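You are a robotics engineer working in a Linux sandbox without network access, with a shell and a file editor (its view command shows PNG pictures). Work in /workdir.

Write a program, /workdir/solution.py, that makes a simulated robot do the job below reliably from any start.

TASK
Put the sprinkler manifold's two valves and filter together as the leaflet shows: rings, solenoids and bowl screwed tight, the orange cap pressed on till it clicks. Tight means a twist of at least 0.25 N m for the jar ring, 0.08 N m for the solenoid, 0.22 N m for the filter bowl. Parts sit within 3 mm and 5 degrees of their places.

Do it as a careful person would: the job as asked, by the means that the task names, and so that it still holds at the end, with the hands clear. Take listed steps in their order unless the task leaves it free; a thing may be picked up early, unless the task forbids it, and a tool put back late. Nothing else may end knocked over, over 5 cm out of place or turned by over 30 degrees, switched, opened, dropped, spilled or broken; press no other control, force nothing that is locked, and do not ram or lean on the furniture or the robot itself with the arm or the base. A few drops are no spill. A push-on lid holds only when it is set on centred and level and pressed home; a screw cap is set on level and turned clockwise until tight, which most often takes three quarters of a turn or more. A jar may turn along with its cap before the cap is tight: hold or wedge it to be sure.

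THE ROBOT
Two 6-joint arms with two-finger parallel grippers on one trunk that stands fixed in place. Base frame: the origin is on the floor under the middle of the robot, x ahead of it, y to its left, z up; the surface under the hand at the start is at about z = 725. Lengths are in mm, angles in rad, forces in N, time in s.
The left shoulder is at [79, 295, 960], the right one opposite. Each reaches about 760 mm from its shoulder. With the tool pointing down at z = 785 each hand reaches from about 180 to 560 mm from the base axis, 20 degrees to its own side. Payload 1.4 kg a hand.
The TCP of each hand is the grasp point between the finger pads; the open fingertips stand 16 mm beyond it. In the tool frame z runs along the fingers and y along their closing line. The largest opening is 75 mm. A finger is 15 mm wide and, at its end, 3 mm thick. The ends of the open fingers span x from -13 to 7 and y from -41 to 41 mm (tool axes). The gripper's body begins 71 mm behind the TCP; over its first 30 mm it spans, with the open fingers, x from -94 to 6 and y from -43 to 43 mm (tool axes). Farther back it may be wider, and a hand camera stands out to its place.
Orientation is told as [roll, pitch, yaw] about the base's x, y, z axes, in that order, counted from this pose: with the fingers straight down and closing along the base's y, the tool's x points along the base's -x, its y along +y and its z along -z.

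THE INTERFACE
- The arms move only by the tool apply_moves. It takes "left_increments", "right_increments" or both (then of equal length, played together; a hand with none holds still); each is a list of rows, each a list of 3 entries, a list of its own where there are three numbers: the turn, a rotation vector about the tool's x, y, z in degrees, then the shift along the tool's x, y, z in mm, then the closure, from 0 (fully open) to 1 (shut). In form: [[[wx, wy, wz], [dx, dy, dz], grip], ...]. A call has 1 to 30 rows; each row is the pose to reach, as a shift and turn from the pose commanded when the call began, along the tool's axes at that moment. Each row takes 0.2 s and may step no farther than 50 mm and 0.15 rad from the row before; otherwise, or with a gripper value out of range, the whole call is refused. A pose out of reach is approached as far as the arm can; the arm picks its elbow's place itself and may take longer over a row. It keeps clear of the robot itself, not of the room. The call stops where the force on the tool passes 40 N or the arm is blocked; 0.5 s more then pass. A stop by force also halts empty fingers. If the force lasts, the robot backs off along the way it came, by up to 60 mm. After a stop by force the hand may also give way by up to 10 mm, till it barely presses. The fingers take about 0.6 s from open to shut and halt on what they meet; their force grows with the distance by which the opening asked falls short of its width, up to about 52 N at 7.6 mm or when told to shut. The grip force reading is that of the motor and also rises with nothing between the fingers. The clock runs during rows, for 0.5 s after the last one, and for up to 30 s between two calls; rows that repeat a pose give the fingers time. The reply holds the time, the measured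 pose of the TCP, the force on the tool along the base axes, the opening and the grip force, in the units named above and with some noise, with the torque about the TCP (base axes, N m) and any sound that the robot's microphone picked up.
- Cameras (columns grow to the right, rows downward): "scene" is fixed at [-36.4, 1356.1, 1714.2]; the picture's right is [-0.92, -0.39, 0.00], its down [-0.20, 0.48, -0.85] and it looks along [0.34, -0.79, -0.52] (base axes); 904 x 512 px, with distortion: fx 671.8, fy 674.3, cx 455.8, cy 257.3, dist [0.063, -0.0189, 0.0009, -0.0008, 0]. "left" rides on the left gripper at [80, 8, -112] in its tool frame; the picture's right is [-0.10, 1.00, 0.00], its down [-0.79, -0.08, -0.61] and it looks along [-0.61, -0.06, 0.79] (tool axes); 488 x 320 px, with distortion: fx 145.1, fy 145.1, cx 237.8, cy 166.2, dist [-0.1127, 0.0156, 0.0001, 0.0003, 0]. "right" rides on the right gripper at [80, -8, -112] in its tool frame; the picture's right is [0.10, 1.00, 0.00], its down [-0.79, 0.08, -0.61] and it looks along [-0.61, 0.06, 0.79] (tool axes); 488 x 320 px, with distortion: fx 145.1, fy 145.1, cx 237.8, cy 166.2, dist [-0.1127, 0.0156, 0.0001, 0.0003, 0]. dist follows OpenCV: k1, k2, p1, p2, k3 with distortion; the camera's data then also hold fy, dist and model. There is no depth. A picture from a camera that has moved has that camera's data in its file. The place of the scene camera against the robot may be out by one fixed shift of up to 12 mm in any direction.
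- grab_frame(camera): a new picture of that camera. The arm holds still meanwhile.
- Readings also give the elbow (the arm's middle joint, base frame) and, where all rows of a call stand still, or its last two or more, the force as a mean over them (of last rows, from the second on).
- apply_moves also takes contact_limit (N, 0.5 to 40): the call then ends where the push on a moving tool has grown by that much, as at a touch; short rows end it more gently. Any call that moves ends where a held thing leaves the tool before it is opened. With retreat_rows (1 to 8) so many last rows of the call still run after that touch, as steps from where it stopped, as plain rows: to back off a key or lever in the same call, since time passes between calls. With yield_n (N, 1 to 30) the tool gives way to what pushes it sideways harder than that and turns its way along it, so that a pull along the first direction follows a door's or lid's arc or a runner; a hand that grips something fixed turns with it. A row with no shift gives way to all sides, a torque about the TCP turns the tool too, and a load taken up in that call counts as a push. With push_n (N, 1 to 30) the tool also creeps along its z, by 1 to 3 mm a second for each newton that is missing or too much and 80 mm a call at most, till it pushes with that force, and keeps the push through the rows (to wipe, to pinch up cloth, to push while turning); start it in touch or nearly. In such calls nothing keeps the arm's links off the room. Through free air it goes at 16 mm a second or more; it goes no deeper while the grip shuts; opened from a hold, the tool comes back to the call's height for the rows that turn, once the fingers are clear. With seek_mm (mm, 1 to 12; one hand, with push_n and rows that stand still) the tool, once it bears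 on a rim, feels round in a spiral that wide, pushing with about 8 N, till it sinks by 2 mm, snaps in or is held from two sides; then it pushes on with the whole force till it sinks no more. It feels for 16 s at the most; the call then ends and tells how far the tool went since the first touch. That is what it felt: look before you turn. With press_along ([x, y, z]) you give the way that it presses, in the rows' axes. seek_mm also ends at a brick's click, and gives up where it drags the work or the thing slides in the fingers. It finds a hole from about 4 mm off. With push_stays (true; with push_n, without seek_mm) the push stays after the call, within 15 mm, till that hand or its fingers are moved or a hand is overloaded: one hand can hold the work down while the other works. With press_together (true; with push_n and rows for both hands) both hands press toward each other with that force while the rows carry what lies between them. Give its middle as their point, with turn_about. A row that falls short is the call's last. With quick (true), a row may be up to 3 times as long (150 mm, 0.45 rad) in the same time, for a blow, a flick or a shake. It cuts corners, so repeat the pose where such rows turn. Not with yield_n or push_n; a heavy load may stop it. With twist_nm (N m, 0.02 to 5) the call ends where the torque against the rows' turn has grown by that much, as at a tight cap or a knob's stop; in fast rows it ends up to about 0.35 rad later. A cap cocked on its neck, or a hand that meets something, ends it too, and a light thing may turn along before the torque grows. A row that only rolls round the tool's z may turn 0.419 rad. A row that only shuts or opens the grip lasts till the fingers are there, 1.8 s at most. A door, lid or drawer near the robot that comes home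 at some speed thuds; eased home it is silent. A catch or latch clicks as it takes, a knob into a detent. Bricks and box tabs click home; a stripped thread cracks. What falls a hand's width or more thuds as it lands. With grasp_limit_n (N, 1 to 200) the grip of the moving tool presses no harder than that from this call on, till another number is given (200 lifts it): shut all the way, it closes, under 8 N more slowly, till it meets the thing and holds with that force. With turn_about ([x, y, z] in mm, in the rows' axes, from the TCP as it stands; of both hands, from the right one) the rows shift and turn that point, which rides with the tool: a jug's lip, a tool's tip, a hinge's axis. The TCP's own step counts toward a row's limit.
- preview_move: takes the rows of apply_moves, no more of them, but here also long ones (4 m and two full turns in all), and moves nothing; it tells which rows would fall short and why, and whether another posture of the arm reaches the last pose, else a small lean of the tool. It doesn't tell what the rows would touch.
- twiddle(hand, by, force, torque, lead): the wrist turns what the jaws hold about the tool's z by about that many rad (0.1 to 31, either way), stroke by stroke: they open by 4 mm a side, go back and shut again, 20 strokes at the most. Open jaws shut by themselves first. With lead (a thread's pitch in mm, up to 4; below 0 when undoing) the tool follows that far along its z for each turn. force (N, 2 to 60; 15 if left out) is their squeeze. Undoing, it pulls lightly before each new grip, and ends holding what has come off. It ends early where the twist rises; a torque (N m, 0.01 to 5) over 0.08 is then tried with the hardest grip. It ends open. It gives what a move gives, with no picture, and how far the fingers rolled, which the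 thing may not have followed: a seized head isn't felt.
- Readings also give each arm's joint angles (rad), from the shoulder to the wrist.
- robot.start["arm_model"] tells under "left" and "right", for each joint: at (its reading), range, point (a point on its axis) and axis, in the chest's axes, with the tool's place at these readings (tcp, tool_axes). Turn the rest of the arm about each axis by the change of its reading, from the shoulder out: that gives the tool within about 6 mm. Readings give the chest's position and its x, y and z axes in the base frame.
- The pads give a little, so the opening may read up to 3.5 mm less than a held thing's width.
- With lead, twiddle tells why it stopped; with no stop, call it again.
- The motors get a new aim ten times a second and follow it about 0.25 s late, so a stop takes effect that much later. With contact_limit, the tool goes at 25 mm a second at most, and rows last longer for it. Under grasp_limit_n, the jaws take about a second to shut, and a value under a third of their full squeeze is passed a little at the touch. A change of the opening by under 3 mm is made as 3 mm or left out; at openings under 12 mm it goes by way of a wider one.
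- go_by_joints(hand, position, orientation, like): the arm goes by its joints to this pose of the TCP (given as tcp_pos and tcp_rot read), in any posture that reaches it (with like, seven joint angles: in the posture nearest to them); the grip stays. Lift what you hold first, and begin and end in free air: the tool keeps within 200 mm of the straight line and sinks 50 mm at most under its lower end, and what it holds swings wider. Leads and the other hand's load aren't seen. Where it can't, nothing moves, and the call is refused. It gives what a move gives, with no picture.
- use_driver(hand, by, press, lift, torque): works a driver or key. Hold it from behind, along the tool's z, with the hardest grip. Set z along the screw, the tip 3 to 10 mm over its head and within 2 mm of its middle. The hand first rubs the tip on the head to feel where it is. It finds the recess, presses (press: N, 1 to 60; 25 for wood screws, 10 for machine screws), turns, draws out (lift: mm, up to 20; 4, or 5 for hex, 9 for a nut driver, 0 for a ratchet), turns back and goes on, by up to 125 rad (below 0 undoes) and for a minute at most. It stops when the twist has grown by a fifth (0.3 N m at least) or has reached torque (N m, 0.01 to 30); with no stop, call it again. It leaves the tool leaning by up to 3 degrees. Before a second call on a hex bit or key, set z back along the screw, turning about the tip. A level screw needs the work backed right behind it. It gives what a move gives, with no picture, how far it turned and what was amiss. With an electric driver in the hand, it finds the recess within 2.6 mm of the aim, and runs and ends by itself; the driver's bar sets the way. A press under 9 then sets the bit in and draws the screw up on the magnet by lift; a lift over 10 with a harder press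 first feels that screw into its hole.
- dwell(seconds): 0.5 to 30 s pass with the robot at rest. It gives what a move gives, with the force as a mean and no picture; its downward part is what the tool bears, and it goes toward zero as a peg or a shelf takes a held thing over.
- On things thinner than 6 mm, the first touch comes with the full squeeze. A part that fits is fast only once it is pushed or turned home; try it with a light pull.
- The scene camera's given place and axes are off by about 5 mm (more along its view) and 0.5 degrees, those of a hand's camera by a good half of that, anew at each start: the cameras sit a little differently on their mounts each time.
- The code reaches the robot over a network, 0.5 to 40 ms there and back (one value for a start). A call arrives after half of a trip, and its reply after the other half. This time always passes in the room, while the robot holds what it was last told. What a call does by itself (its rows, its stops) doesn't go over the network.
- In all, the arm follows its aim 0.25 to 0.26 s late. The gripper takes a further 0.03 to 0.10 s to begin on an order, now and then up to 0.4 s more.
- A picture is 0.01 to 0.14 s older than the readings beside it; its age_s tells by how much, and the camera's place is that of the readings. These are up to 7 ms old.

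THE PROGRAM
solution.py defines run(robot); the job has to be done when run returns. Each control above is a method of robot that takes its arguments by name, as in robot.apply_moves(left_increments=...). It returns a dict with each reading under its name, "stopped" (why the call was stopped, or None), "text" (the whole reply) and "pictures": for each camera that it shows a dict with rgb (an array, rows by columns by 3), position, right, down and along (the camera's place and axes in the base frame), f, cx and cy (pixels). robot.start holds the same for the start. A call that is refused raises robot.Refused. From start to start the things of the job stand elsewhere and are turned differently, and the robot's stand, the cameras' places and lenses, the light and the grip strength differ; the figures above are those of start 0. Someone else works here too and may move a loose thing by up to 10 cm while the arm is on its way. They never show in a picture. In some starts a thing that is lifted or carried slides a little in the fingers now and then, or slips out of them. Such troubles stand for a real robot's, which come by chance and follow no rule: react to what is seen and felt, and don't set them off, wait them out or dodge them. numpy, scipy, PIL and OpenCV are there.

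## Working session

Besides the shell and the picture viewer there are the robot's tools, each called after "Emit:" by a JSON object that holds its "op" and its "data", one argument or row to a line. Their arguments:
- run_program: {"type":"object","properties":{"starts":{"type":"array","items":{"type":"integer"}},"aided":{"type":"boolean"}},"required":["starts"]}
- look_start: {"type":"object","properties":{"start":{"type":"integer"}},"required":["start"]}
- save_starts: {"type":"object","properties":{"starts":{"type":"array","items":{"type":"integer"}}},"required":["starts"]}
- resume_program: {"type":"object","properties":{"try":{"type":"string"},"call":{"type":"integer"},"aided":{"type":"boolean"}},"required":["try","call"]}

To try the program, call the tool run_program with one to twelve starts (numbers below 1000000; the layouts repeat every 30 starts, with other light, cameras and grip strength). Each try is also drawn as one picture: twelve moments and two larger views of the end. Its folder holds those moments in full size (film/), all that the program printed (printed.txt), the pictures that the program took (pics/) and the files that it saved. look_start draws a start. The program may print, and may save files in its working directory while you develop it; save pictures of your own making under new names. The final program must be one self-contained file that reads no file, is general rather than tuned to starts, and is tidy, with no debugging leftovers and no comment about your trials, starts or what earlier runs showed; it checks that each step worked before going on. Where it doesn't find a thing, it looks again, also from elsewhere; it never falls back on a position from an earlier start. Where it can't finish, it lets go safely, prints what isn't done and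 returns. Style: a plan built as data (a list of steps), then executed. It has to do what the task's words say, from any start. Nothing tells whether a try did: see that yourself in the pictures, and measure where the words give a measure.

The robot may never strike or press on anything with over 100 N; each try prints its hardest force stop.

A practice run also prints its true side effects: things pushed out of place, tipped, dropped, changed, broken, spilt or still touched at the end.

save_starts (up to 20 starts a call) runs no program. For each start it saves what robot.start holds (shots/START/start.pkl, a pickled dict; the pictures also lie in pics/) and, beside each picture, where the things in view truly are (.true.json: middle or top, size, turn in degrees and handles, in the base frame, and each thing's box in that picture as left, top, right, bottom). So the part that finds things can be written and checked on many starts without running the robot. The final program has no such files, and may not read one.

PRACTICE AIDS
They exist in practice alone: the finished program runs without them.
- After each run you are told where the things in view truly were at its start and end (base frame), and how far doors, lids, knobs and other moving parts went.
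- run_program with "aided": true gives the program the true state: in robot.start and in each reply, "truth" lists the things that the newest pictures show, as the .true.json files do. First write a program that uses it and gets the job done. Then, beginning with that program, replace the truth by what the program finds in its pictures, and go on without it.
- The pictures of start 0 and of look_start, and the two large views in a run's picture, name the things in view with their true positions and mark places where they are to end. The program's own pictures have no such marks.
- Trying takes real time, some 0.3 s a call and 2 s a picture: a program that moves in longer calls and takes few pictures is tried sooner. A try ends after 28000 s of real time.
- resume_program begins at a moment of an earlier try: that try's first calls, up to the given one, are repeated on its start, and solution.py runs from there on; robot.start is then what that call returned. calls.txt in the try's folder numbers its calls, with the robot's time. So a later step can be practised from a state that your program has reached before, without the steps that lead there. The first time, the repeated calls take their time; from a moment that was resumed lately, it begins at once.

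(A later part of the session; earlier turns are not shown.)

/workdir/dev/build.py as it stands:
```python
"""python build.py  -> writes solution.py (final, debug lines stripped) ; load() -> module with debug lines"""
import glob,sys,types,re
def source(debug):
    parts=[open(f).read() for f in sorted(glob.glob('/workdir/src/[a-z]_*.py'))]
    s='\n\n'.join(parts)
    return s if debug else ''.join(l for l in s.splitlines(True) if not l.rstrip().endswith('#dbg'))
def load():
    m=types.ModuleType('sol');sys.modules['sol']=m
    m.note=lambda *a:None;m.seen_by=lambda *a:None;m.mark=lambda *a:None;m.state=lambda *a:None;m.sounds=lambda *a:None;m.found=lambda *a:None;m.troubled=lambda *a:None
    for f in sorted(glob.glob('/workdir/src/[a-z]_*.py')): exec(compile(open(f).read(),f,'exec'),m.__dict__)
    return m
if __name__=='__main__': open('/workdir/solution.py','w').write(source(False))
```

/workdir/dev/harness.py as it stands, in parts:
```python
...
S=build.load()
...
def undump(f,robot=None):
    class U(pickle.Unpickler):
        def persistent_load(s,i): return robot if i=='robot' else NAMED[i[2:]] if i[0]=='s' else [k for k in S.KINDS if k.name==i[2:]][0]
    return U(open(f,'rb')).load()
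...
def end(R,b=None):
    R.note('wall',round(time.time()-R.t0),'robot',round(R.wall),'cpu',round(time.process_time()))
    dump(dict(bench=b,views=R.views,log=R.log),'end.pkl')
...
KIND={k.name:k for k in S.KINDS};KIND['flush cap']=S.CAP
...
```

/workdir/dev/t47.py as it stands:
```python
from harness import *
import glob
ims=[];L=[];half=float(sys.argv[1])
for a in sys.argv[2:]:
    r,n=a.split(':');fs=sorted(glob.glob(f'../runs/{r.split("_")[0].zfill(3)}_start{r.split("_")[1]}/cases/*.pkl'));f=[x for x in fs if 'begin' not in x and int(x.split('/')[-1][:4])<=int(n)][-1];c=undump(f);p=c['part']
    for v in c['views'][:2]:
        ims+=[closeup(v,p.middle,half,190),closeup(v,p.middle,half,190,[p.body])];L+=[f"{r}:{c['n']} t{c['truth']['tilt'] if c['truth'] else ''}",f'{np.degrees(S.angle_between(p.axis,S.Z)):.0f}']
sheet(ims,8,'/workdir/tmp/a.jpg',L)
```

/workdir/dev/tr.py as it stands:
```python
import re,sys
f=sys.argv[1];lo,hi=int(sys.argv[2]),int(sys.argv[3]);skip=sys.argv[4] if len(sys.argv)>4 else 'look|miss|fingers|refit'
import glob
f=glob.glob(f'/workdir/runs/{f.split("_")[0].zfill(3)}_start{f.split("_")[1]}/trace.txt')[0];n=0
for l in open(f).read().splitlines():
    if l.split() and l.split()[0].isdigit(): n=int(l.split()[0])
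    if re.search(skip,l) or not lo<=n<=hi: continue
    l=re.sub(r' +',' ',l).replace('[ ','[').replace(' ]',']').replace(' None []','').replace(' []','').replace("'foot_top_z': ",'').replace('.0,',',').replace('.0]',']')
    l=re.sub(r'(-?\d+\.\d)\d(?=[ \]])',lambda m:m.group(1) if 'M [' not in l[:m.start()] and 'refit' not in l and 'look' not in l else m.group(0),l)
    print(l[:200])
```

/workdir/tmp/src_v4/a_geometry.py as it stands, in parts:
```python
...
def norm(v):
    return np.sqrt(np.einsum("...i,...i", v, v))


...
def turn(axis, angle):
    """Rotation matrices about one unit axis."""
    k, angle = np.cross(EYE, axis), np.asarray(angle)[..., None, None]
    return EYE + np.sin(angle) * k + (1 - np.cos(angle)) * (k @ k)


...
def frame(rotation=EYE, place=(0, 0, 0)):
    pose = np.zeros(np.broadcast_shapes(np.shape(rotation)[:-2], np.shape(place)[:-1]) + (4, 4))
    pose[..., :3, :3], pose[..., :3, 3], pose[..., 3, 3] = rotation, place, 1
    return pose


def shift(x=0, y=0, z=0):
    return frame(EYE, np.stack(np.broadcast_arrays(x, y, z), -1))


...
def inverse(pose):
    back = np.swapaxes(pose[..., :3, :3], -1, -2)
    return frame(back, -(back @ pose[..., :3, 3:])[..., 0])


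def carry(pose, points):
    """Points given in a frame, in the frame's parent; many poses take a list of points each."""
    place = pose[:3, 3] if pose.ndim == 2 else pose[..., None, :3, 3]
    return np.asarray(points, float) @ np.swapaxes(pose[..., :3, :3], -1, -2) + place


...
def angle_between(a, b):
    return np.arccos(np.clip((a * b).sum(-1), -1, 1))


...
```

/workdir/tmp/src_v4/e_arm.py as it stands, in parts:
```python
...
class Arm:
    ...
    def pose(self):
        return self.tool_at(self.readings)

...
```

```bash
cd /workdir/dev; python tr.py 21_7 326 1100 'look|miss|fingers|refit|guide|stock|held err| hold ' | cut -c1-130 | awk 'NR<=75 || NR>=130' | head -250
```

```text
326 turn 110.3 58.2 25.9
331 turn 109.4 58.6 27.6
336 turn 109.5 58.2 27.3
339 screw jar ring (41,-0,54.0) t0 TRUE t0 err(-0.5,0.6,-1.0)
342 turn 109.7 57.9 26.7
347 turn 109.5 57.6 26.7
352 turn 109.4 57.6 26.8
355 screw jar ring (41,-0,51.3) t0 TRUE t0 err(0.3,-0,-0.7)
358 turn 109.1 57.9 26.3
361 screw jar ring (41,-0,50.4) t0 TRUE t0 err(0.1,1,-0.6)
364 turn 109.6 58.2 26.8
367 screw jar ring (41,0,49.4) t0 TRUE t0 err(0.4,1.2,-0.6)
370 turn 110.0 58.2 26.8
373 screw jar ring (42,0,48.5) t0 TRUE t0 err(1.3,1.4,-1.5)
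376 turn 109.6 58.2 27.8
379 screw jar ring (43,1,47.6) t0 TRUE t0 err(0.9,1.6,-1.4)
382 stopped left stopped in row 5 (left hand): the torque grew by the amount asked; the commanded pose is now the measured one
382 turn 15.0 57.9 26.5 ['stopped in row 5 (left hand): the torque grew by the amount asked; the commanded pose is now the measure
384 screw jar ring (41,-1,47.8) t0 TRUE t0 err(-0.9,0.5,-1.2)
387 stopped left stopped in row 3 (left hand): the torque grew by the amount asked; the commanded pose is now the measured one
387 turn 3.0 57.9 28.9 ['stopped in row 3 (left hand): the torque grew by the amount asked; the commanded pose is now the measured
389 screw jar ring (41,-1,47.8) t0 TRUE t0 err(0.2,0.5,-1.2)
392 stopped left stopped in row 3 (left hand): the torque grew by the amount asked; the commanded pose is now the measured one
392 turn 2.5 57.6 27.8 ['stopped in row 3 (left hand): the torque grew by the amount asked; the commanded pose is now the measured
394 screw jar ring (41,-1,47.7) t0 TRUE t0 err(-0.6,0.1,-1.3)
400 examine jar ring (40,1,48.6) t1 q0.7 sh0.4 e1.1 TRUE t0 err(-2.4,2,-0.4)
400 STEP jar ring middle valve [0.5 1.1 39.8] 0
400 BEGIN 7 jar ring right valve t 0
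406 examine jar ring (93,315,8.8) t1 q0.7 sh0.4 e0.8 TRUE t0 err(-1.3,2.2,-0.2)
406 STEP jar ring right valve [404.2 1.3 0.0] 0
406 plan jar ring [('left', 45, 8.4, [-0, 0, 1, 561.2, -37.8, 785])]
409 reach jar ring (93,315,8.8) t1 q0.7 sh0.4 e0.8 rival1.0 d0.3 TRUE t0 err(-1.1,2.3,-0.2)
413 shut 58.2 58.8 26.5
426 entry [-2. 0.0 64.4 -4.8 -0.2] lag [1.3 -0.4 -0.2]
427 enter [0.7 0.6 55.4 -0.2 -0.2] lag [-0.1 -0.8 -1.4]
428 sink [0.1 1.6 47.6 0.1 -0.2] lag [0.9 -1.9 -2.1]
430 seated [-0.3 0. 48.3 -0.7 0.1] lag [0.9 -1.9 -2.1]
436 examine jar ring (42,-87,56.3) t1 q0.5 sh0.4 e1.1 TRUE t0 err(-0.3,1.3,-1.7)
436 STEP jar ring right valve [0.9 0.5 47.5] 0
436 stroke right 110.0 50.0
443 turn 109.3 58.2 26.3
448 turn 108.6 58.2 27.2
453 turn 109.3 57.9 26.1
456 screw jar ring (40,-87,54.1) t0 TRUE t0 err(-1,0.7,-0.9)
459 turn 108.4 57.6 25.8
464 turn 107.9 58.2 26.2
469 turn 108.2 58.2 25.7
472 screw jar ring (40,-87,51.5) t0 TRUE t0 err(-1.2,0.1,-0.5)
475 turn 108.1 57.9 25.9
478 screw jar ring (39,-86,49.7) t1 TRUE t0 err(1.2,1.7,-1.3)
481 turn 108.2 57.9 25.6
484 screw jar ring (39,-86,49.6) t0 TRUE t0 err(1.9,2.9,-0.4)
487 turn 108.2 58.2 26.0
490 screw jar ring (39,-87,48.6) t0 TRUE t0 err(2.9,2.4,-0.4)
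493 stopped right stopped in row 22 (right hand): the torque grew by the amount asked; the commanded pose is now the measured one
493 turn 93.0 58.2 25.6 ['stopped in row 22 (right hand): the torque grew by the amount asked; the commanded pose is now the measu
495 screw jar ring (39,-86,47.5) t2 TRUE t0 err(2.3,2,-1.5)
498 stopped right stopped in row 4 (right hand): the torque grew by the amount asked; the commanded pose is now the measured one
498 turn 11.0 58.2 25.1 ['stopped in row 4 (right hand): the torque grew by the amount asked; the commanded pose is now the measur
500 screw jar ring (40,-86,48.1) t1 TRUE t0 err(3.6,3.2,-0.9)
503 stopped right stopped in row 2 (right hand): the torque grew by the amount asked; the commanded pose is now the measured one
503 turn 1.9 57.6 26.1 ['stopped in row 2 (right hand): the torque grew by the amount asked; the commanded pose is now the measure
505 screw jar ring (41,-86,48.0) t0 TRUE t0 err(3.3,3.4,-1.0)
510 examine jar ring (41,-86,48.2) t1 q0.7 sh0.4 e1.1 TRUE t0 err(3.1,3.2,-0.8)
510 STEP jar ring right valve [0.5 1.0 39.4] 0
510 BEGIN 8 plunger middle valve t 0
515 examine plunger (-66,-83,14.9) t0 q0.4 sh0.6 e1 TRUE t0 err(2.8,2,-0.1)
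515 STEP plunger middle valve [134.8 0. -0.1] 0
515 plan plunger [('left', 55, 25.9, [-0, 0, 1, 560.1, 47.9, 814.2])]
519 reach plunger (-67,-82,14.8) t0 q0.4 sh0.6 e1 rival1.0 d0.7 TRUE t0 err(2.4,2.6,-0.2)
522 shut 6.4 8 52.5
536 entry [-0.8 0.3 87.4 0.1 -0.0] lag [1.8 0.1 0.9]
537 enter [-0.2 -0.6 79.4 0.0 -0.0] lag [1.7 1.0 0.2]
538 sink [-0.3 -0.1 76.4 -0.0 0.0] lag [1.9 0.4 -0.2]
540 seated [-0.4 0.5 77.1 -0.0 -0.1] lag [1.9 0.4 -0.2]
693 examine solenoid (40,1,107.2) t2 q0.4 sh0.5 e1.1 TRUE t0 err(1.6,3.8,-3.8)
693 STEP solenoid middle valve [0.0 2.3 84.1] 0
693 BEGIN 11 solenoid right valve t 0
697 examine solenoid (-108,-123,13.0) t89 q0.5 sh0.5 e1 TRUE t90 err(0.1,0.3,0.0)
697 STEP solenoid right valve [152.5 89.2 -9.9] 0
697 plan solenoid [('right', 80, 21.2, [-0, -0, 1, 559.9, -37.3, 825.3])]
700 reach solenoid (-108,-123,13.0) t89 q0.5 sh0.4 e1 rival1.0 d0.3 TRUE t90 err(-0.1,0.1,0.0)
703 shut 25.0 25.1 21.9
704 route 15 1.4 [14. 9.6]
717 entry [0.3 -0.2 110.5 -0.0 -0.0] lag [1.4 -1.9 2.3]
718 enter [0.4 -0.1 101.2 0.1 0.0] lag [1.7 -1.9 3.5]
719 sink [0.9 0.3 89.5 -0.2 -0.1] lag [1.7 -2.2 -1.1]
721 seated [0.6 0.5 88.9 -0.3 -0.2] lag [1.7 -2.2 -1.1]
727 examine solenoid (19,-50,23.0) t180 q0.2 sh0.1 e1 TRUE t0 err(-16.7,38.6,-92.0)
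731 examine solenoid (57,-61,12.6) t90 q0.1 sh0.1 e1 TRUE t0 err(20.7,28,-102.4)
735 examine solenoid (39,-86,110.7) t0 q0.4 sh0.4 e1.1 TRUE t0 err(3,2.6,-4.3)
735 STEP solenoid right valve [0.6 0.4 87.6] 0
735 stroke right 130.0 70.0
741 turn 130.4 24.6 21.5
744 screw solenoid (40,-86,110.6) t1 TRUE t0 err(2.9,2.8,-4.4)
747 turn 130.0 24.3 21.5
750 screw solenoid (39,-87,110.1) t1 TRUE t0 err(2.5,2.3,-3.9)
753 turn 130.3 24.3 21.1
756 screw solenoid (38,-87,109.5) t1 TRUE t0 err(3.4,2.1,-4.5)
759 turn 129.8 24.6 21.0
762 screw solenoid (38,-87,108.7) t1 TRUE t0 err(4.7,2.9,-4.3)
765 turn 129.5 24.6 21.2
768 screw solenoid (38,-87,108.3) t1 TRUE t0 err(7.2,3.7,-4.7)
771 turn 130.2 24.6 22.4
774 screw solenoid (39,-88,108.1) t1 TRUE t0 err(9.8,4.3,-3.9)
777 turn 129.9 24.6 21.6
780 screw solenoid (38,-89,107.6) t1 TRUE t0 err(11.8,4.4,-3.4)
783 stopped right stopped in row 29 (right hand): the torque grew by the amount asked; the commanded pose is now the measured one
783 turn 125.6 24.3 21.7 ['stopped in row 29 (right hand): the torque grew by the amount asked; the commanded pose is now the meas
785 screw solenoid (39,-88,106.3) t0 TRUE t0 err(16.8,6.3,-4.7)
788 stopped right stopped in row 3 (right hand): the torque grew by the amount asked; the commanded pose is now the measured one
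788 turn 2.9 24.3 21.3 ['stopped in row 3 (right hand): the torque grew by the amount asked; the commanded pose is now the measure
790 screw solenoid (39,-86,106.9) t0 TRUE t0 err(16.3,7.5,-4.1)
793 stopped right stopped in row 3 (right hand): the torque grew by the amount asked; the commanded pose is now the measured one
793 turn 3.0 25.0 21.1 ['stopped in row 3 (right hand): the torque grew by the amount asked; the commanded pose is now the measure
795 screw solenoid (39,-85,107.1) t0 TRUE t0 err(15.9,8.8,-3.9)
800 examine solenoid (38,-86,107.0) t2 q0.3 sh0.4 e1.1 TRUE t0 err(15.4,8.2,-4.0)
800 STEP solenoid right valve [0.4 1.5 83.8] 0
800 BEGIN 12 gasket filter t 0
804 examine gasket (-7,-212,9.6) t1 q0.5 sh0.6 e0.8 TRUE t0 err(19.9,6.2,-0.4)
804 STEP gasket filter [302.1 1.0 7.5] 0
807 reach gasket (-6,-212,9.1) t1 q0.3 sh0.5 e0.8 rival1.0 d0.9 TRUE t0 err(20.6,6.5,-0.9)
817 stopped right stopped in row 10 (right hand): the held thing left the tool; the commanded pose is now the measured one
823 examine gasket (-1,-223,10.3) t21 q0.6 sh0.5 e0.8 TRUE t21 err(20.6,6.4,-0.7)
823 STEP gasket filter [311.9 20.5 8.2] 0
823 plan gasket [('right', 50, 5.7, [-0, 0, 1, 561.9, 134.3, 790.1])]
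826 reach gasket (-1,-223,10.0) t21 q0.4 sh0.3 e0.8 rival1.0 d0.9 TRUE t21 err(21.4,6.2,-1.0)
828 shut 3.5 4.6 10.4
841 entry [-0.5 -3.0 55.0 8.0 -8.7] lag [1.8 1.1 2.6]
844 hooked [0.2 -1.6 53.4 7.9 -9.0] lag [-0.1 0.8 -0.2]
847 hooked [-0.1 -0.4 53.7 7.5 -8.8] lag [-0.7 1.9 -1.0]
848 levelled [-2.3 5.8 50.9 2.4 -3.6] lag [0.3 -1.6 -1.8]
853 examine gasket (38,91,48.0) t30 q0.5 sh0.4 e0.8 TRUE t29 err(10.3,8,0.0)
853 route 17 2.8 [-25.9 14.]
859 examine gasket (39,91,47.3) t30 q0.7 sh0.4 e0.8 TRUE t29 err(11.2,8.4,-0.7)
859 STEP gasket filter [5.7 29.7 45.3] 0
859 plan gasket [('left', 20, 2.9, [-0, 0, 1, 561.6, 134.2, 790.1])]
862 reach gasket (40,91,47.3) t30 q0.5 sh0.4 e0.8 rival1.0 d0.5 TRUE t29 err(11.6,8.1,-0.7)
865 shut 3.2 4.6 17.2
880 entry [0.3 2.7 58.4 2.0 11.7] lag [0.5 -0.8 -0.6]
883 hooked [0.2 0.3 53.3 1.4 11.7] lag [1.0 -0.3 -0.6]
884 levelled [1.0 -1.3 49.6 0.7 4.] lag [-1.2 -1.5 -2.3]
889 examine gasket (42,86,51.1) t2 q0.5 sh0.4 e1.1 TRUE t3 err(10.1,7.9,-0.9)
889 STEP gasket filter [0.9 2.2 49.0] 0
901 press 1 [-0.0 0.1 -0.3]
902 press 2 [-0.4 -0.5 -1.0]
903 press 3 [-0.2 0.1 -0.9]
904 press 4 [-0.3 -0.1 -1.2]
905 press 5.5 [-0.3 0.7 -1.4]
906 press 7 [-0.5 0.4 -2.4]
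907 press 9 [-0.5 0.2 -2.6]
908 press 11 [-0.7 -0.4 -3.0]
909 press 14 [-0.9 -0.3 -5.8]
910 press 17 [-1.2 0.0 -6.6]
911 press 20 [-1.1 0.4 -9.9]
912 press 24 [-1.3 0.3 -13.2]
913 press 28 [-1.6 -0.5 -15.9]
920 examine gasket (42,86,39.2) t2 q0.5 sh0.3 e1.1 TRUE t3 err(10,7.7,0.2)
920 STEP gasket filter [0.5 2.0 37.2] 0
920 BEGIN 13 filter screen filter t 0
925 examine filter screen (-48,-286,34.9) t0 q0.3 sh0.3 e1 TRUE t0 err(22.5,5.6,-0.1)
925 STEP filter screen filter [383.0 0.0 -0.2] 0
925 plan filter screen [('left', 55, 29.4, [-0, 0, 1, 561.5, 134.2, 779.1])]
929 reach filter screen (-47,-288,35.0) t0 q0.5 sh0.3 e1 rival1.0 d1.3 TRUE t0 err(23,4.4,-0.0)
933 shut 25.0 25.3 26.8
943 entry [-2.7 1.2 55.6 4.5 -1.2] lag [-0.0 -0.5 -1.5]
944 enter [1.8 -0.1 45.6 -0.0 -0.2] lag [-2.3 0.1 -1.7]
945 sink [2.5 -0.6 44.1 -0.3 -0.1] lag [-2.3 0.7 -5.5]
946 rocked [5.7 -3.5 43.9 -1.3 0.9] lag [-4.7 2.9 -6.1]
947 rocked [5.1 -3.2 42.3 -1.1 0.9] lag [-4.3 2.6 -4.6]
949 seated [-1.1 0.6 42.7 9.8 -3.1] lag [-4.3 2.6 -4.6]
954 examine filter screen (44,86,77.0) t3 q0.3 sh0.3 e1.1 TRUE t8 err(8.1,8.4,-1.0)
954 STEP filter screen filter [2.8 2.7 41.8] 0
954 BEGIN 14 filter bowl filter t 0
959 examine filter bowl (78,-237,22.6) t95 q0.5 sh0.5 e1 TRUE t95 err(21.3,9.1,0.6)
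959 STEP filter bowl filter [325.5 94.9 -23.0] 0
959 plan filter bowl [('right', 125, 48.9, [0.7, 0.7, -0.1, 257.9, 150.9, 750.5]), ('left', 60, 39.3, [-0, -0, 1, 561.3, 134.6, 78
962 reach filter bowl (79,-236,22.5) t95 q0.5 sh0.6 e1 rival1.0 d1.2 TRUE t95 err(21.7,10.3,0.5)
964 shut 37.1 37.8 37.6
976 examine filter bowl (-229,133,11.0) t95 q0.6 sh0.5 e1 TRUE t95 err(8.9,-1.6,1.0)
976 STEP filter bowl filter [274.4 94.9 -34.6] 0
976 plan filter bowl [('left', 55, 39.3, [-0, -0, 1, 561.3, 134.4, 785.9])]
979 reach filter bowl (-230,134,10.0) t95 q0.6 sh0.5 e0.5 rival1.8 d1.2 TRUE t95 err(8.4,-1.2,-0.0)
983 shut 37.8 37.8 33.0
996 entry [35.1 -3.1 74.9 -3.5 0.2] lag [-34.0 7.0 -36.9]
997 enter [48.9 -2.3 63.9 -3.6 0.3] lag [-44.2 6.4 -45.2]
998 circled [48.4 -2.1 63.7 -3.4 0.6] lag [-43.8 6.2 -45.0]
1006 entry [30.2 -0.3 74.2 -3.1 0.0] lag [-33.1 5.8 -57.8]
1007 enter [41.7 -1.1 65.2 -3.3 0.2] lag [-41.7 7.1 -68.0]
1008 circled [40.6 -1.0 65.0 -3.0 0.7] lag [-40.8 6.7 -67.9]
1016 entry [27.6 -0.9 72.5 -0.7 0.2] lag [-32.1 6.2 -78.5]
1017 enter [30.8 -1.1 69.4 -3.5 1.0] lag [-35.5 6.7 -92.1]
1018 circled [30.4 -1.8 70.0 -3.8 1.4] lag [-34.8 7.2 -92.6]
1023 stopped left stopped in row 5 (left hand): the force on the tool passed its limit at 42 N (the readings are from after the st
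1023 put back the hand was stopped
1023 route 13 -1.7 [-3.2 14.]
1023 TROUBLE filter bowl Trouble('a move is out of reach') follow<travel<set_down<bring
1024 route 39 -5.5 [-1.8 14.]
1025 route 45 -6.4 [1.8 14.]
1025 route 45 -6.4 [1.8 14.]
1025 route 45 -6.4 [1.8 14.]
1025 route 45 -6.4 [1.8 14.]
1025 route 45 -6.4 [1.8 14.]
1025 route 45 -6.4 [1.8 14.]
1025 route 45 -6.4 [1.8 14.]
1025 route 45 -6.4 [1.8 14.]
1025 route 45 -6.4 [1.8 14.]
1025 route 54 -7.6 [1.8 14.]
1025 wall 4035 robot 3839 cpu 162
```

```bash
cd /workdir/dev; cat > /tmp/q.py <<'E'
from harness import *
E=undump('../runs/021_start7/end.pkl')
l=[l for l in E['log'] if l.get('truth') and l['n']>=800][0]
for t in l['truth']: print(t)
print(l['text'][:1500])
E
cp /tmp/q.py q.py; python q.py | cut -c1-260; for s in 0 2 3 4 7 8 11 20; do ls ../runs/021_start$s/cases | sed 's/.*_//' | sort | uniq -c | tr '\n' ' '; echo; done; du -sh ../runs; df -h /workdir | tail -1
```

```text
{'name': 'diaphragm', 'centre': [568.0, 42.0, 786.0], 'size': [42.0, 42.0, 26.0], 'yaw': 78.0, 'tilt': 0, 'foot_top_z': [773.0, 799.0]}
{'name': 'spring', 'centre': [568.0, 41.0, 801.0], 'size': [14.0, 13.0, 18.0], 'yaw': -102.0, 'tilt': 0, 'foot_top_z': [792.0, 810.0]}
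{'name': 'bonnet', 'centre': [563.0, -44.0, 807.0], 'size': [42.0, 42.0, 46.0], 'yaw': -118.0, 'tilt': 0, 'foot_top_z': [783.0, 830.0]}
{'name': 'plunger', 'centre': [568.0, 42.0, 829.0], 'size': [8.0, 8.0, 30.0], 'yaw': 48.0, 'tilt': 0, 'foot_top_z': [814.0, 844.0]}
{'name': 'diaphragm', 'centre': [563.0, -44.0, 786.0], 'size': [42.0, 42.0, 26.0], 'yaw': -24.0, 'tilt': 0, 'foot_top_z': [773.0, 799.0]}
{'name': 'spring', 'centre': [564.0, -44.0, 801.0], 'size': [14.0, 13.0, 18.0], 'yaw': 138.0, 'tilt': 0, 'foot_top_z': [792.0, 810.0]}
{'name': 'bonnet', 'centre': [567.0, 42.0, 807.0], 'size': [42.0, 42.0, 46.0], 'yaw': -117.0, 'tilt': 0, 'foot_top_z': [783.0, 830.0]}
{'name': 'plunger', 'centre': [562.0, -44.0, 829.0], 'size': [8.0, 8.0, 30.0], 'yaw': -171.0, 'tilt': 0, 'foot_top_z': [814.0, 844.0]}
{'name': 'gasket', 'centre': [513.0, -168.0, 747.0], 'size': [50.0, 50.0, 4.0], 'yaw': -92.0, 'tilt': 0, 'foot_top_z': [745.0, 749.0]}
{'name': 'filter screen', 'centre': [470.0, -242.0, 772.0], 'size': [26.0, 26.0, 70.0], 'yaw': -29.0, 'tilt': 0, 'foot_top_z': [737.0, 807.0]}
{'name': 'jar ring', 'centre': [563.0, -44.0, 786.0], 'size': [59.0, 59.0, 18.0], 'yaw': -161.0, 'tilt': 0, 'foot_top_z': [777.0, 795.0]}
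{'name': 'solenoid', 'centre': [567.0, 42.0, 848.0], 'size': [26.0, 26.0, 54.0], 'yaw': -101.0, 'tilt': 0, 'foot_top_z': [821.0, 875.0]}
{'name': 'jar ring', 'centre': [567.0, 42.0, 786.0], 'size': [59.0, 59.0, 18.0], 'yaw': -150.0, 'tilt': 0, 'foot_top_z': [777.0, 795.0]}
{'name': 'solenoid', 'centre': [563.0, -44.0, 848.0], 'size': [26.0, 26.0, 54.0], 'yaw': -125.0, 'tilt': 0, 'foot_top_z': [821.0, 875.0]}
{'name': 'filter bowl', 'centre': [597.0, -196.0, 759.0], 'size': [49.0, 49.0, 91.0], 'yaw': 14.0, 'tilt': 95, 'foot_top_z': [728.0, 790.0]}
{'name': 'flush cap', 'centre': [420.0, -287.0, 737.0], 'size': [24.0, 24.0, 15.0], 'yaw': 3.0, 'tilt': 90, 'foot_top_z': [723.0, 751.0]}
taken
     10 begin.pkl      37 examine.pkl      34 hold.pkl      22 reach.pkl      17 screw.pkl 
      6 begin.pkl      13 examine.pkl      22 hold.pkl       6 reach.pkl 
      2 begin.pkl      14 examine.pkl       3 hold.pkl      13 reach.pkl 
      4 begin.pkl      11 examine.pkl      18 hold.pkl       7 reach.pkl 
     15 begin.pkl      43 examine.pkl      54 hold.pkl      18 reach.pkl      37 screw.pkl 
     11 begin.pkl      38 examine.pkl      39 hold.pkl      14 reach.pkl      18 screw.pkl 
     12 begin.pkl      30 examine.pkl      35 hold.pkl      13 reach.pkl      25 screw.pkl 
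      2 begin.pkl      14 examine.pkl       3 hold.pkl      13 reach.pkl 
3.5G	../runs
/dev/vda        252G  5.3G   76G   7% /
```

```bash
cd /workdir/dev; cat > cases.py <<'E'
from harness import *
import glob
def rundir(a): return f'../runs/{a.split("_")[0].zfill(3)}_start{a.split("_")[1]}/'
_logs={}
def log(a):
    if a not in _logs: _logs[a]=undump(rundir(a)+'end.pkl')['log']
    return _logs[a]
def world(a,c):
    """true base frame -> bench frame, using the diaphragms in their ports where there are any"""
    b,n,g=c['b'],c['n'],c['g'];W=b.board@S.inverse(S.shift(g[0]+8,g[1]+212,737))
    for l in reversed([l for l in log(a) if l['n']<=n and l.get('truth')][-6:]):
        D=sorted([t['centre'] for t in l['truth'] if t['name']=='diaphragm' and abs(t['centre'][2]-786)<1.5 and t['tilt']<3],key=lambda p:-p[1])
        if len(D)==2 and c['step']>=2:
            D=np.array(D);h=np.arctan2(-(D[0,0]-D[1,0]),D[0,1]-D[1,1])*(abs(D[0,0]-D[1,0])>1.5)
            return b.manifold@S.inverse(S.frame(S.turn(S.Z,h),np.r_[D.mean(0)[:2],737])@S.shift(-40,43,0))
    return W
def truths(a,c,kind):
    W=world(a,c);T=[l for l in log(a) if l['n']<=c['n'] and l.get('truth')][-1]['truth']
    out=[]
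    for t in T:
        if KIND.get(t['name']) is kind and 'centre' in t:
            out.append(dict(t,at=S.carry(W,t['centre'])))
    return out
def each(runs,what):
    for a in runs:
        for f in sorted(glob.glob(rundir(a)+f'cases/*_{what}.pkl')):
            c=undump(f);p=c['part'];T=truths(a,c,p.kind);c['run']=a
            mid=S.carry(c['best'],p.kind.shape.middle+S.Z*4*(p.kind is S.SOLENOID))
            c['t']=min(T,key=lambda t:S.norm(t['at']-mid)) if T else None
            yield c
def centre(kind,pose): return S.carry(pose,kind.shape.middle+S.Z*4*(kind is S.SOLENOID))
def tilt(pose): return np.degrees(S.angle_between(pose[:3,2],S.Z))
R21=[f'21_{s}' for s in (0,2,3,4,7,8,11,20)]
E
cat > t48.py <<'E'
from cases import *
for run in sys.argv[1:]:
  last=None
  for c in each([run],'hold'):
    b,p,t=c['b'],c['part'],c['t'];arm=[a for a in b.arms if a.part is p][0]
    if t is None: continue
    key=(arm.hand,arm.width,p.kind.name)
    if key!=last: taken=arm.taken;last=key;print();print(run,c['n'],p.kind.name[:7],end=': ')
    P=arm.pose@taken;d=(t['at']-centre(p.kind,P))
    print(f"[{d[0]:.0f} {d[1]:.0f} {d[2]:.0f} t{t['tilt']-tilt(P):.0f}|e{S.norm(t['at']-centre(p.kind,c['best'])):.0f} t{t['tilt']-tilt(c['best']):.0f}]",end='')
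E
python t48.py 21_0 21_2 21_4 21_7 21_8 21_11 21_3 21_20 | cut -c1-230
```

```text
21_0 47 diaphra: [2 -0 1 t0|e1 t1][2 -0 1 t0|e2 t-0][1 -1 1 t-1|e2 t-1]
21_0 82 diaphra: [1 -0 1 t-0|e1 t-1][0 0 0 t-0|e1 t-0][0 -0 1 t2|e1 t2]
21_0 116 spring: [1 -0 2 t-0|e2 t-0][1 0 2 t0|e1 t6][1 -0 3 t-5|e1 t-2][1 0 3 t-0|e1 t3]
21_0 161 spring: [0 0 2 t-1|e1 t-1][-0 1 1 t-0|e1 t-0][0 0 2 t-2|e2 t-2][-1 -1 2 t13|e3 t13]
21_0 208 bonnet: [-1 1 2 t1|e1 t0][-1 1 2 t0|e2 t-0][-1 0 1 t-1|e2 t-16][-1 1 2 t1|e0 t0][-1 1 1 t1|e0 t0][-1 0 2 t-1|e2 t-15]
21_0 277 jar rin: [-2 0 1 t2|e3 t2][-2 -0 1 t3|e1 t2][-3 -0 2 t-0|e2 t-0][1 0 -3 t-3|e1 t-0][1 1 -2 t-3|e1 t-1][1 1 -2 t-3|e1 t-1]
21_0 517 plunger: [2 1 0 t-0|e2 t-1][2 1 1 t-0|e2 t-0][-1 -0 1 t8|e1 t8][3 1 3 t-0|e1 t-0][3 1 3 t-0|e3 t-0][3 1 3 t-0|e5 t-14][2 1 4 t-6|e5 t6][-2 -0 4 t-8|e1 t5]
21_2 48 diaphra: [1 1 2 t-1|e1 t-1][1 0 2 t-0|e1 t-5][1 1 4 t5|e4 t3][1 -0 3 t1|e2 t3][1 0 3 t3|e3 t8][1 0 3 t2|e2 t2][2 1 3 t4|e4 t2][2 1 3 t-3|e5 t-7][3 1 3 t1|e6 t-3][2 1 3 t-2|e6 t2][5 3 -2 t-33|e5 t1][6 2 -2 t-34|e5 t0][6 2 -
21_2 176 spring: [-3 -1 3 t-1|e4 t-1][-2 -2 2 t17|e3 t17][-2 -2 2 t15|e3 t15]
21_2 208 spring: [-1 0 0 t-1|e2 t-1][-0 1 -0 t-1|e2 t-1][-2 1 -0 t-1|e2 t-15]
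21_2 242 bonnet: [-1 0 2 t0|e1 t0][-1 0 1 t0|e1 t0][-1 0 1 t-1|e1 t-1]
21_4 47 diaphra: [-1 1 1 t0|e1 t0][-1 1 1 t1|e1 t1][-1 1 1 t-0|e1 t-0]
21_4 82 diaphra: [2 0 2 t0|e2 t0][2 1 1 t0|e1 t1][2 1 2 t-0|e1 t-0]
21_4 117 spring: [1 1 -3 t9|e3 t9][1 1 -3 t11|e4 t11][0 -1 -1 t-7|e2 t-7][-0 -1 -1 t5|e1 t6][0 4 -3 t-72|e1 t-1][0 4 -3 t-72|e1 t-14][-1 2 -2 t-63|e3 t-6][-0 1 -1 t-46|e3 t9][-0 0 0 t-60|e4 t-4][-1 1 1 t-61|e3 t-6][-1 1 2 t-43|e4 
21_7 48 diaphra: [1 -1 1 t-1|e2 t-1][1 -1 0 t0|e2 t0][1 -1 1 t-1|e1 t-1]
21_7 81 diaphra: [-1 -1 1 t-0|e2 t-0][-1 -0 0 t0|e1 t0][-1 -1 1 t1|e2 t-9]
21_7 110 spring: [1 -0 2 t-1|e1 t-1][1 0 2 t-1|e1 t-1][0 -1 3 t2|e3 t2]
21_7 145 spring: [3 2 -1 t5|e4 t5][3 2 1 t14|e4 t14][3 4 0 t10|e5 t10][2 2 0 t-0|e3 t-0][-1 0 3 t22|e4 t10]
21_7 199 bonnet: [-1 0 1 t0|e1 t-0][-2 0 1 t0|e2 t0][-0 -0 2 t-0|e1 t-1]
21_7 266 bonnet: [1 -1 2 t1|e0 t0][1 -1 2 t0|e1 t0][0 -1 2 t-0|e2 t-0]
21_7 300 jar rin: [-0 0 1 t-0|e1 t0][-1 1 2 t-1|e6 t-1][-3 0 1 t-8|e4 t3]
21_7 418 jar rin: [1 1 1 t-1|e1 t-0][1 0 0 t-1|e0 t-0][-0 1 1 t-1|e1 t-1]
21_7 527 plunger: [1 -1 1 t1|e1 t0][1 -1 1 t-1|e1 t-1][1 -0 1 t-0|e1 t-0][-2 1 0 t0|e1 t0][-2 1 0 t-0|e1 t-0][-4 2 0 t7|e3 t8]
21_7 604 solenoi: [0 -0 -0 t-0|e1 t-0][0 0 -1 t0|e1 t0][-0 0 -1 t-1|e1 t-0]
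21_7 708 solenoi: [-2 -1 -2 t1|e2 t1][-2 -1 -1 t1|e2 t1][-2 -0 -2 t-1|e2 t-0]
21_7 833 gasket: [-4 -2 1 t-0|e4 t-0][-3 -2 1 t-0|e4 t-0][-4 -2 1 t0|e4 t-0][-3 -1 1 t-0|e3 t-1]
21_7 871 gasket: [-0 -0 0 t1|e2 t1][-1 -0 1 t-1|e3 t-1][-0 -1 1 t-0|e2 t0]
21_7 938 filter : [-3 1 -1 t1|e2 t1][-3 0 -1 t0|e2 t0][-3 1 -1 t6|e2 t-2]
21_7 967 filter : [1 2 -2 t-1|e2 t-0]
21_7 988 filter : [2 0 0 t0|e1 t-1][4 0 0 t1|e1 t0][1 0 2 t8|e1 t-1][2 -0 3 t-12|e1 t-0][0 1 6 t-33|e1 t0]
21_8 47 diaphra: [1 -0 2 t1|e1 t1][0 1 1 t1|e1 t-4][0 1 2 t-0|e2 t-1][1 0 2 t4|e1 t8]
21_8 92 diaphra: [1 -0 1 t-0|e1 t-0][2 -0 1 t-0|e1 t0][2 -0 2 t1|e2 t1]
21_8 126 spring: [-2 1 7 t8|e7 t8][-3 1 6 t12|e7 t10][-1 1 5 t13|e4 t11][-0 0 7 t9|e9 t10]
21_8 173 spring: [-5 -1 -4 t-4|e5 t-3][-6 -2 -4 t-4|e6 t-4][-4 -1 -2 t-5|e1 t-2][-5 -1 -2 t-3|e1 t-1][-4 -1 -2 t-1|e1 t7][-7 -2 -2 t-14|e4 t2]
21_8 250 bonnet: [1 0 -0 t-1|e1 t-0][1 0 0 t0|e1 t-0][0 0 -0 t-0|e1 t-0]
21_8 282 bonnet: [0 -1 2 t-0|e1 t-0][-1 -0 2 t-0|e2 t-0][2 -1 2 t-0|e2 t-16]
21_8 315 jar rin: [-1 0 1 t-0|e1 t0][-1 -0 1 t-1|e5 t-1][-2 1 0 t-9|e1 t0][-2 0 1 t-9|e1 t1][-2 1 1 t-9|e1 t0][-2 -0 1 t-10|e1 t-0]
21_8 460 jar rin: [1 0 0 t-1|e0 t-0][0 -0 0 t-1|e2 t-1][-0 1 1 t-1|e1 t-1]
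21_8 582 plunger: [1 -0 1 t1|e1 t1][1 -0 1 t2|e1 t2][-1 1 1 t10|e3 t-1]
21_8 696 plunger: [1 -0 1 t-0|e2 t-0][1 0 1 t18|e2 t18][2 1 1 t15|e2 t15]
21_8 735 solenoi: [3 -1 -3 t1|e4 t1]
21_11 47 diaphra: [0 -0 2 t-0|e1 t-0][1 -0 1 t0|e1 t-0][0 0 3 t0|e4 t-14]
21_11 86 diaphra: [1 0 -0 t1|e0 t0][1 1 0 t1|e1 t0][1 1 0 t-0|e2 t-2]
21_11 119 spring: [-0 -0 2 t-1|e2 t-1][-1 1 -0 t-1|e3 t-1][-0 -0 1 t1|e2 t1]
21_11 158 spring: [0 -0 2 t-0|e1 t-0][0 0 2 t0|e1 t0][-1 1 4 t13|e5 t-1]
21_11 194 bonnet: [-3 0 1 t1|e2 t0][-2 0 1 t1|e2 t0][-2 1 1 t-1|e2 t-1]
21_11 225 bonnet: [-1 0 -2 t0|e1 t0][-1 -0 -2 t-0|e1 t-0][1 -0 -2 t0|e1 t0]
21_11 260 jar rin: [-1 0 1 t-0|e0 t1][-1 -0 0 t-1|e4 t-0][-1 -0 1 t-0|e7 t11][-2 0 1 t-11|e2 t-3]
21_11 386 jar rin: [-0 1 1 t-1|e1 t-0][-0 -0 0 t-0|e1 t-1][-0 -0 1 t-0|e1 t-0]
21_11 504 plunger: [1 -1 1 t-0|e1 t-1][2 -1 0 t1|e1 t1][2 -1 1 t0|e1 t0]
21_11 538 plunger: [2 0 2 t-0|e2 t-0][2 0 0 t1|e2 t1][0 -0 2 t9|e2 t9]
21_11 576 solenoi: [1 -1 2 t-0|e1 t-0][0 -1 2 t1|e1 t1][0 -0 2 t0|e1 t0]
21_11 673 solenoi: [2 -3 -1 t-0|e4 t-0]
21_3 47 diaphra: [1 -1 2 t-0|e1 t-1][0 -0 1 t0|e1 t0][0 -0 2 t-0|e1 t-0]
21_20 48 diaphra: [1 -0 2 t1|e1 t0][2 -0 2 t0|e1 t0][1 -0 2 t1|e2 t1]
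```

```bash
cd /workdir/dev; python t47.py 22 21_8:126 21_8:131 21_8:173 21_8:178 21_7:145 21_7:151 21_2:176 21_2:181 21_7:305 21_11:119 21_0:517 21_8:696
```

```text
(no output)
```

View /workdir/tmp/a.jpg

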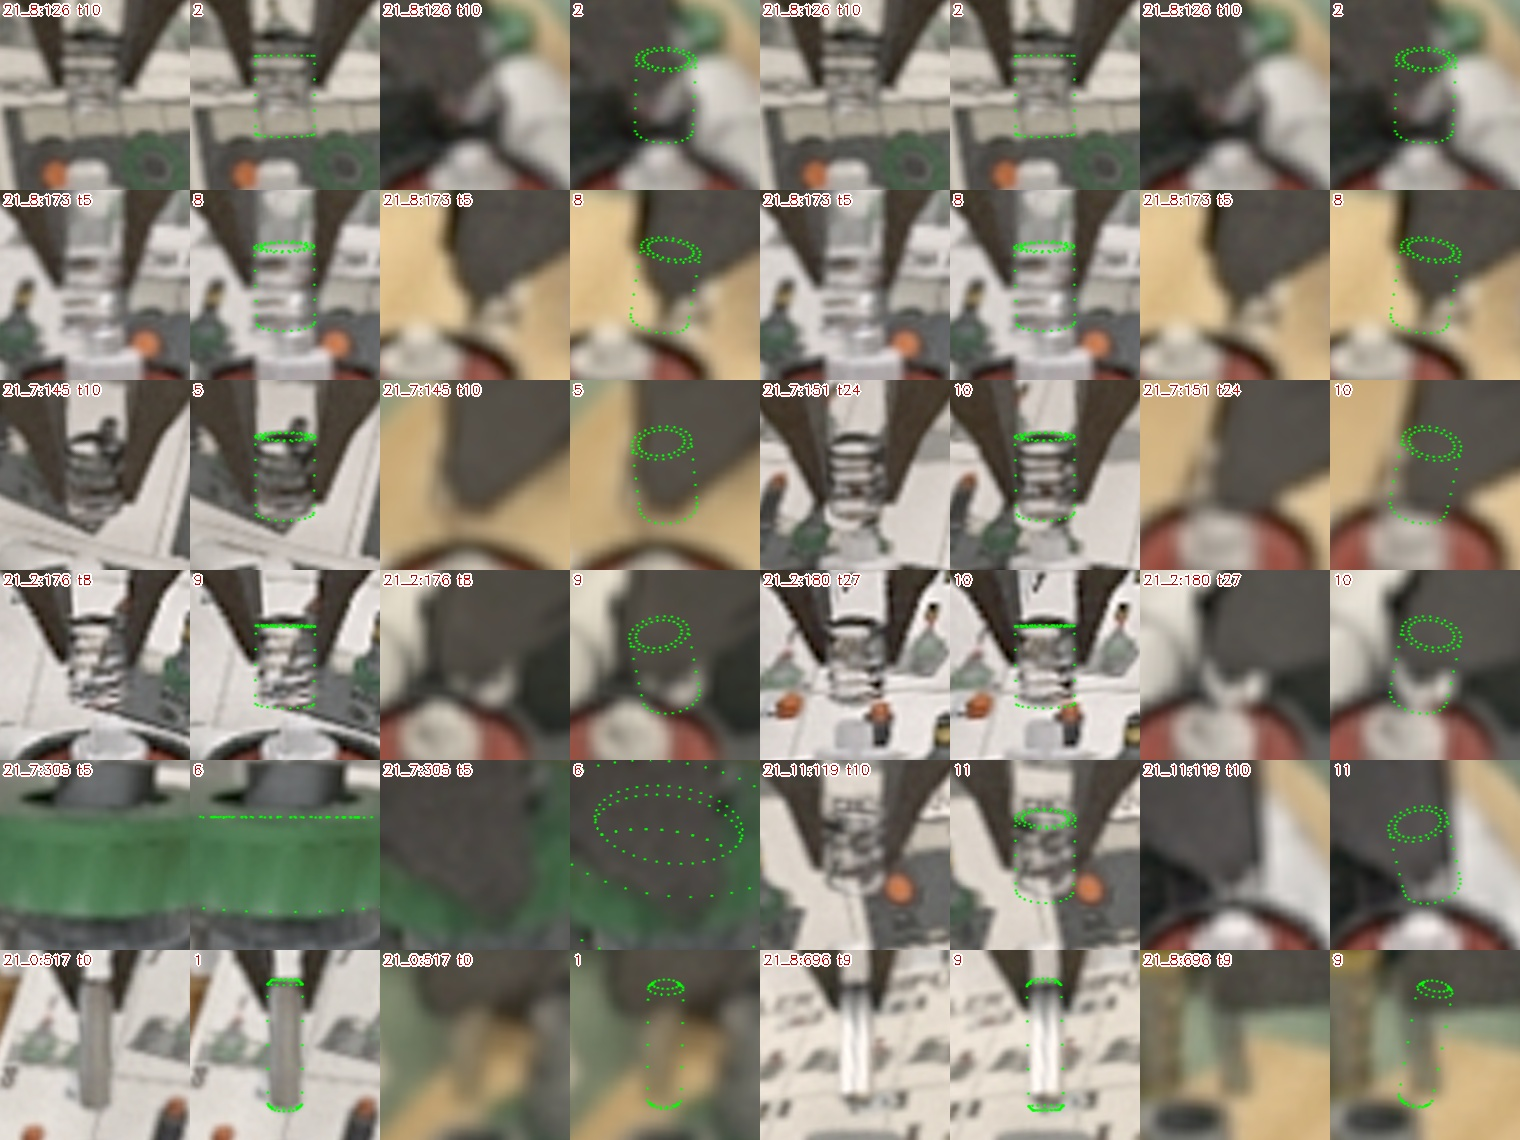

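```bash
cd /workdir/dev; python tr.py 21_7 133 160 'fingers|refit|stock' | cut -c1-150; echo; python tr.py 21_2 170 186 'fingers|refit|stock|look' | cut -c1-150; echo;  python tr.py 21_8 112 146 'fingers|refit|stock|look' | cut -c1-150
```

```text
133 look right share 0.51 fits 1 step [-0.11 0.1 -0.01 0.34 -1.82 -0.44] man [0.11 0.43 -0.38]
133 examine spring (-40,-83,8.7) t0 q0.6 sh0.5 e1 TRUE t0 err(-1,-0.2,-0.3)
133 STEP spring right valve [80.6 0. -0.2] 0
133 plan spring [('right', 30, 8.1, [-0, 0, 1, 560.6, -38.3, 792])]
136 look right share 0.57 fits 1 step [-0.25 0.24 -0.22 -0.16 -1.48 -1.43] man [0.06 0.61 -0.61]
136 reach spring (-38,-84,8.8) t0 q0.0 sh0.3 e1 rival1.1 d2.4 TRUE t0 err(1.2,-1,-0.2)
137 miss [-0.1 0.2 0.4 1.0 0.9 -2.4]
138 miss [0.2 -0.4 -0.1 1.5 -1.0 0.7]
139 miss [0.0 -0.0 0.0 0.7 -0.1 0.7]
140 shut 13.1 13.6 15.3
144 look right share 0.53 fits 1 step [0.04 -0.07 0.1 0.24 -0.1 0.08] man [0.09 0.56 -0.33]
145 look left share 0.48 fits 1 step [0.16 -0.2 0.06 -0.85 1.06 1.29] man [0.1 0.49 -0.33]
145 guide [-0.1 0.2 0.0] 0.66
145 guide [-0.1 0.1 -0.2] 0.45
145 hold [0.3 0.4 0.3 0.4] True
145 held err [-2.8 -2.5 0.7] tilt 5 10
146 miss [0.4 -0.3 0.0 -0.5 2.1 2.5]
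147 miss [-0.0 0.1 -0.0 0.6 0.1 -2.0]
148 miss [-0.0 0.1 0.0 0.3 -0.5 -1.0]
149 miss [-0.0 0.1 -0.0 0.7 -0.8 0.0]
150 look right share 0.53 fits 1 step [-0.05 0.1 -0.08 -0.39 -0.64 -0.49] man [0.07 0.64 -0.03]
151 look left share 0.5 fits 1 step [-0.02 -0.04 0.07 -0.15 0.19 0.22] man [0.1 0.53 -0.07]
151 guide [-0.0 0.2 0.3] 0.62
151 guide [-0.0 0.1 -0.2] 0.44
151 hold [0.6 0.7 0.6 0.6] False
151 held err [-3.0 -2.2 -0.6] tilt 10 24
152 miss [0.0 -0.0 0. 0.7 -0.6 -0.4]
153 miss [-0. 0.0 0.1 -0.0 -0.0 -0.7]
153 entry [-1.0 -0.5 66.9 -8.6 -4.9] lag [0.3 1.0 -0.9]
154 enter [3.3 4.2 60.9 -1.0 -1.0] lag [-2.4 -2.4 -4.0]
155 circled [2.9 3.0 59.7 -1.2 -0.9] lag [-2.2 -1.5 -3.2]
157 miss [0.0 -0.0 -0.0 0.8 -0.0 2.1]
158 look right share 0.52 fits 1 step [-0.05 0.01 0.18 -1.46 0.94 -1.12] man [0.06 0.69 -0.03]
159 look left share 0.49 fits 1 step [-0.01 0.01 0.03 0.13 0.01 0.03] man [0.08 0.56 -0.07]
159 guide [0.2 -0.4 -0.2] 0.55
159 guide [-0.6 -0.2 -0.0] 0.41
159 hold [0.6 0.6 0.6 0.6] False
159 held err [-2.3 -3.3 0.2] tilt 10 20
160 miss [-0.1 0.2 -0.1 -1.3 -0.1 -0.4]

170 miss [-0.0 0.0 -0.0 -0.3 0.0 -0.1]
171 shut 13.1 13.6 13.4
176 guide [0.2 -0.4 0.0] 0.62
176 guide [-0.1 -0.1 0.1] 0.5
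176 hold [0.4 0.4 0.4 0.5] True
176 held err [-1.7 -1.1 -2.5] tilt 9 8
177 miss [-0.1 0. 0.0 -0.4 0.9 -0.6]
178 miss [-0.0 -0.2 -0.0 1.1 1.6 1.2]
180 guide [-0.0 0.1 -0.0] 0.85
180 guide [-0.3 -0.1 0.0] 0.46
180 hold [0.7 0.7 0.6 0.7] False
180 held err [-2.5 -1.2 -1.3] tilt 10 27
181 miss [0.1 -0.3 -0.1 1.5 0.9 0.4]
182 miss [0.1 -0.2 -0.0 0.0 -0.2 -0.4]
182 entry [-1.2 -0.1 66.6 -9.1 -3.2] lag [0.9 0.2 -0.1]
183 enter [3.2 0.8 58.4 -0.8 -0.1] lag [-1.3 -0.6 -1.]
184 sink [2.4 0.9 55.1 -0.7 -0.1] lag [-1.1 -0.4 -1.9]
186 guide [0.1 -0.4 -0.4] 0.55
186 guide [-0.1 -0.1 0.1] 0.43
186 hold [0.6 0.6 0.5 0.5] False
186 held err [-3.2 -0.8 -1.6] tilt 1 16
186 seated [0.2 -0.0 55.3 -0.5 -0.2] lag [-1.1 -0.3 -1.9]

115 examine spring (-198,43,-2.9) t0 q0.4 sh0.5 e1 TRUE t0 err(-0.5,0,0.1)
115 STEP spring middle valve [242.5 0. -11.9] 0
115 plan spring [('left', 45, 8.9, [-0, 0, 1, 620.3, 48.2, 792])]
118 reach spring (-196,42,-2.8) t0 q0.1 sh0.5 e1 rival1.1 d3.1 TRUE t0 err(2.3,-1.4,0.2)
119 miss [0.0 -0.4 0.2 1.9 0.0 0.8]
120 miss [-0.1 -0.0 -0.0 0.7 -0.4 -0.0]
121 shut 12.9 13.6 12.3
126 guide [-0.2 -0.3 -0.3] 0.54
126 guide [0.3 -0.1 -0.0] 0.54
126 hold [0.5 0.6 0.4 0.6] True
126 held err [1.2 -0.3 -6.6] tilt 2 10
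127 miss [-0.2 -0.7 -0.0 1.7 0.3 2.6]
128 miss [0.0 0.1 -0.1 0.2 -1.4 -1.4]
129 miss [0.1 0.2 0.0 -1.1 1.4 -1.5]
130 miss [0.1 0.3 0.0 -0.6 1.4 -0.7]
132 guide [-0.1 -0.4 -0.6] 0.72
132 guide [0.3 -0.0 0.0] 0.53
132 hold [0.4 0.6 0.5 0.5] True
132 held err [4.2 -1.1 -4.4] tilt 12 22
133 miss [0.1 0.7 0.0 -1.5 0.7 -0.7]
134 miss [-0.1 -0.1 0.1 1.4 0.4 -0.1]
135 miss [-0.1 -0.3 0.1 0.3 -0.5 1.2]
136 miss [-0.0 -0.0 0.0 -0.6 -0.5 0.6]
136 entry [-0.5 0.9 65.5 -9.2 3.2] lag [0.5 -0.4 0.6]
137 enter [2.6 -0.7 59.2 -0.5 0.1] lag [-1.4 0.2 -1.9]
138 circled [1.7 -0.5 59.9 -0.4 0.2] lag [-0.3 0.5 -2.6]
140 miss [0.3 -0.6 0.0 0.4 0.1 2.8]
142 guide [-0.2 -0.6 -1.3] 0.72
142 guide [-0.2 0.0 0.0] 0.5
142 hold [0.6 0.6 0.5 0.7] False
142 held err [3.5 -0.9 -3.1] tilt 9 20
143 miss [0.3 -0.5 -0.1 0.3 0.0 1.7]
144 miss [0.0 0.1 0.0 -0.8 0.3 -3.6]
145 miss [-0. 0.1 0.0 0.2 -0.2 -2.2]
146 miss [-0.0 0.1 -0.0 -0.6 -0.3 -0.8]
146 entry [-0.5 0.7 67.0 -9.5 3.2] lag [0.5 -0.2 -0.6]
```

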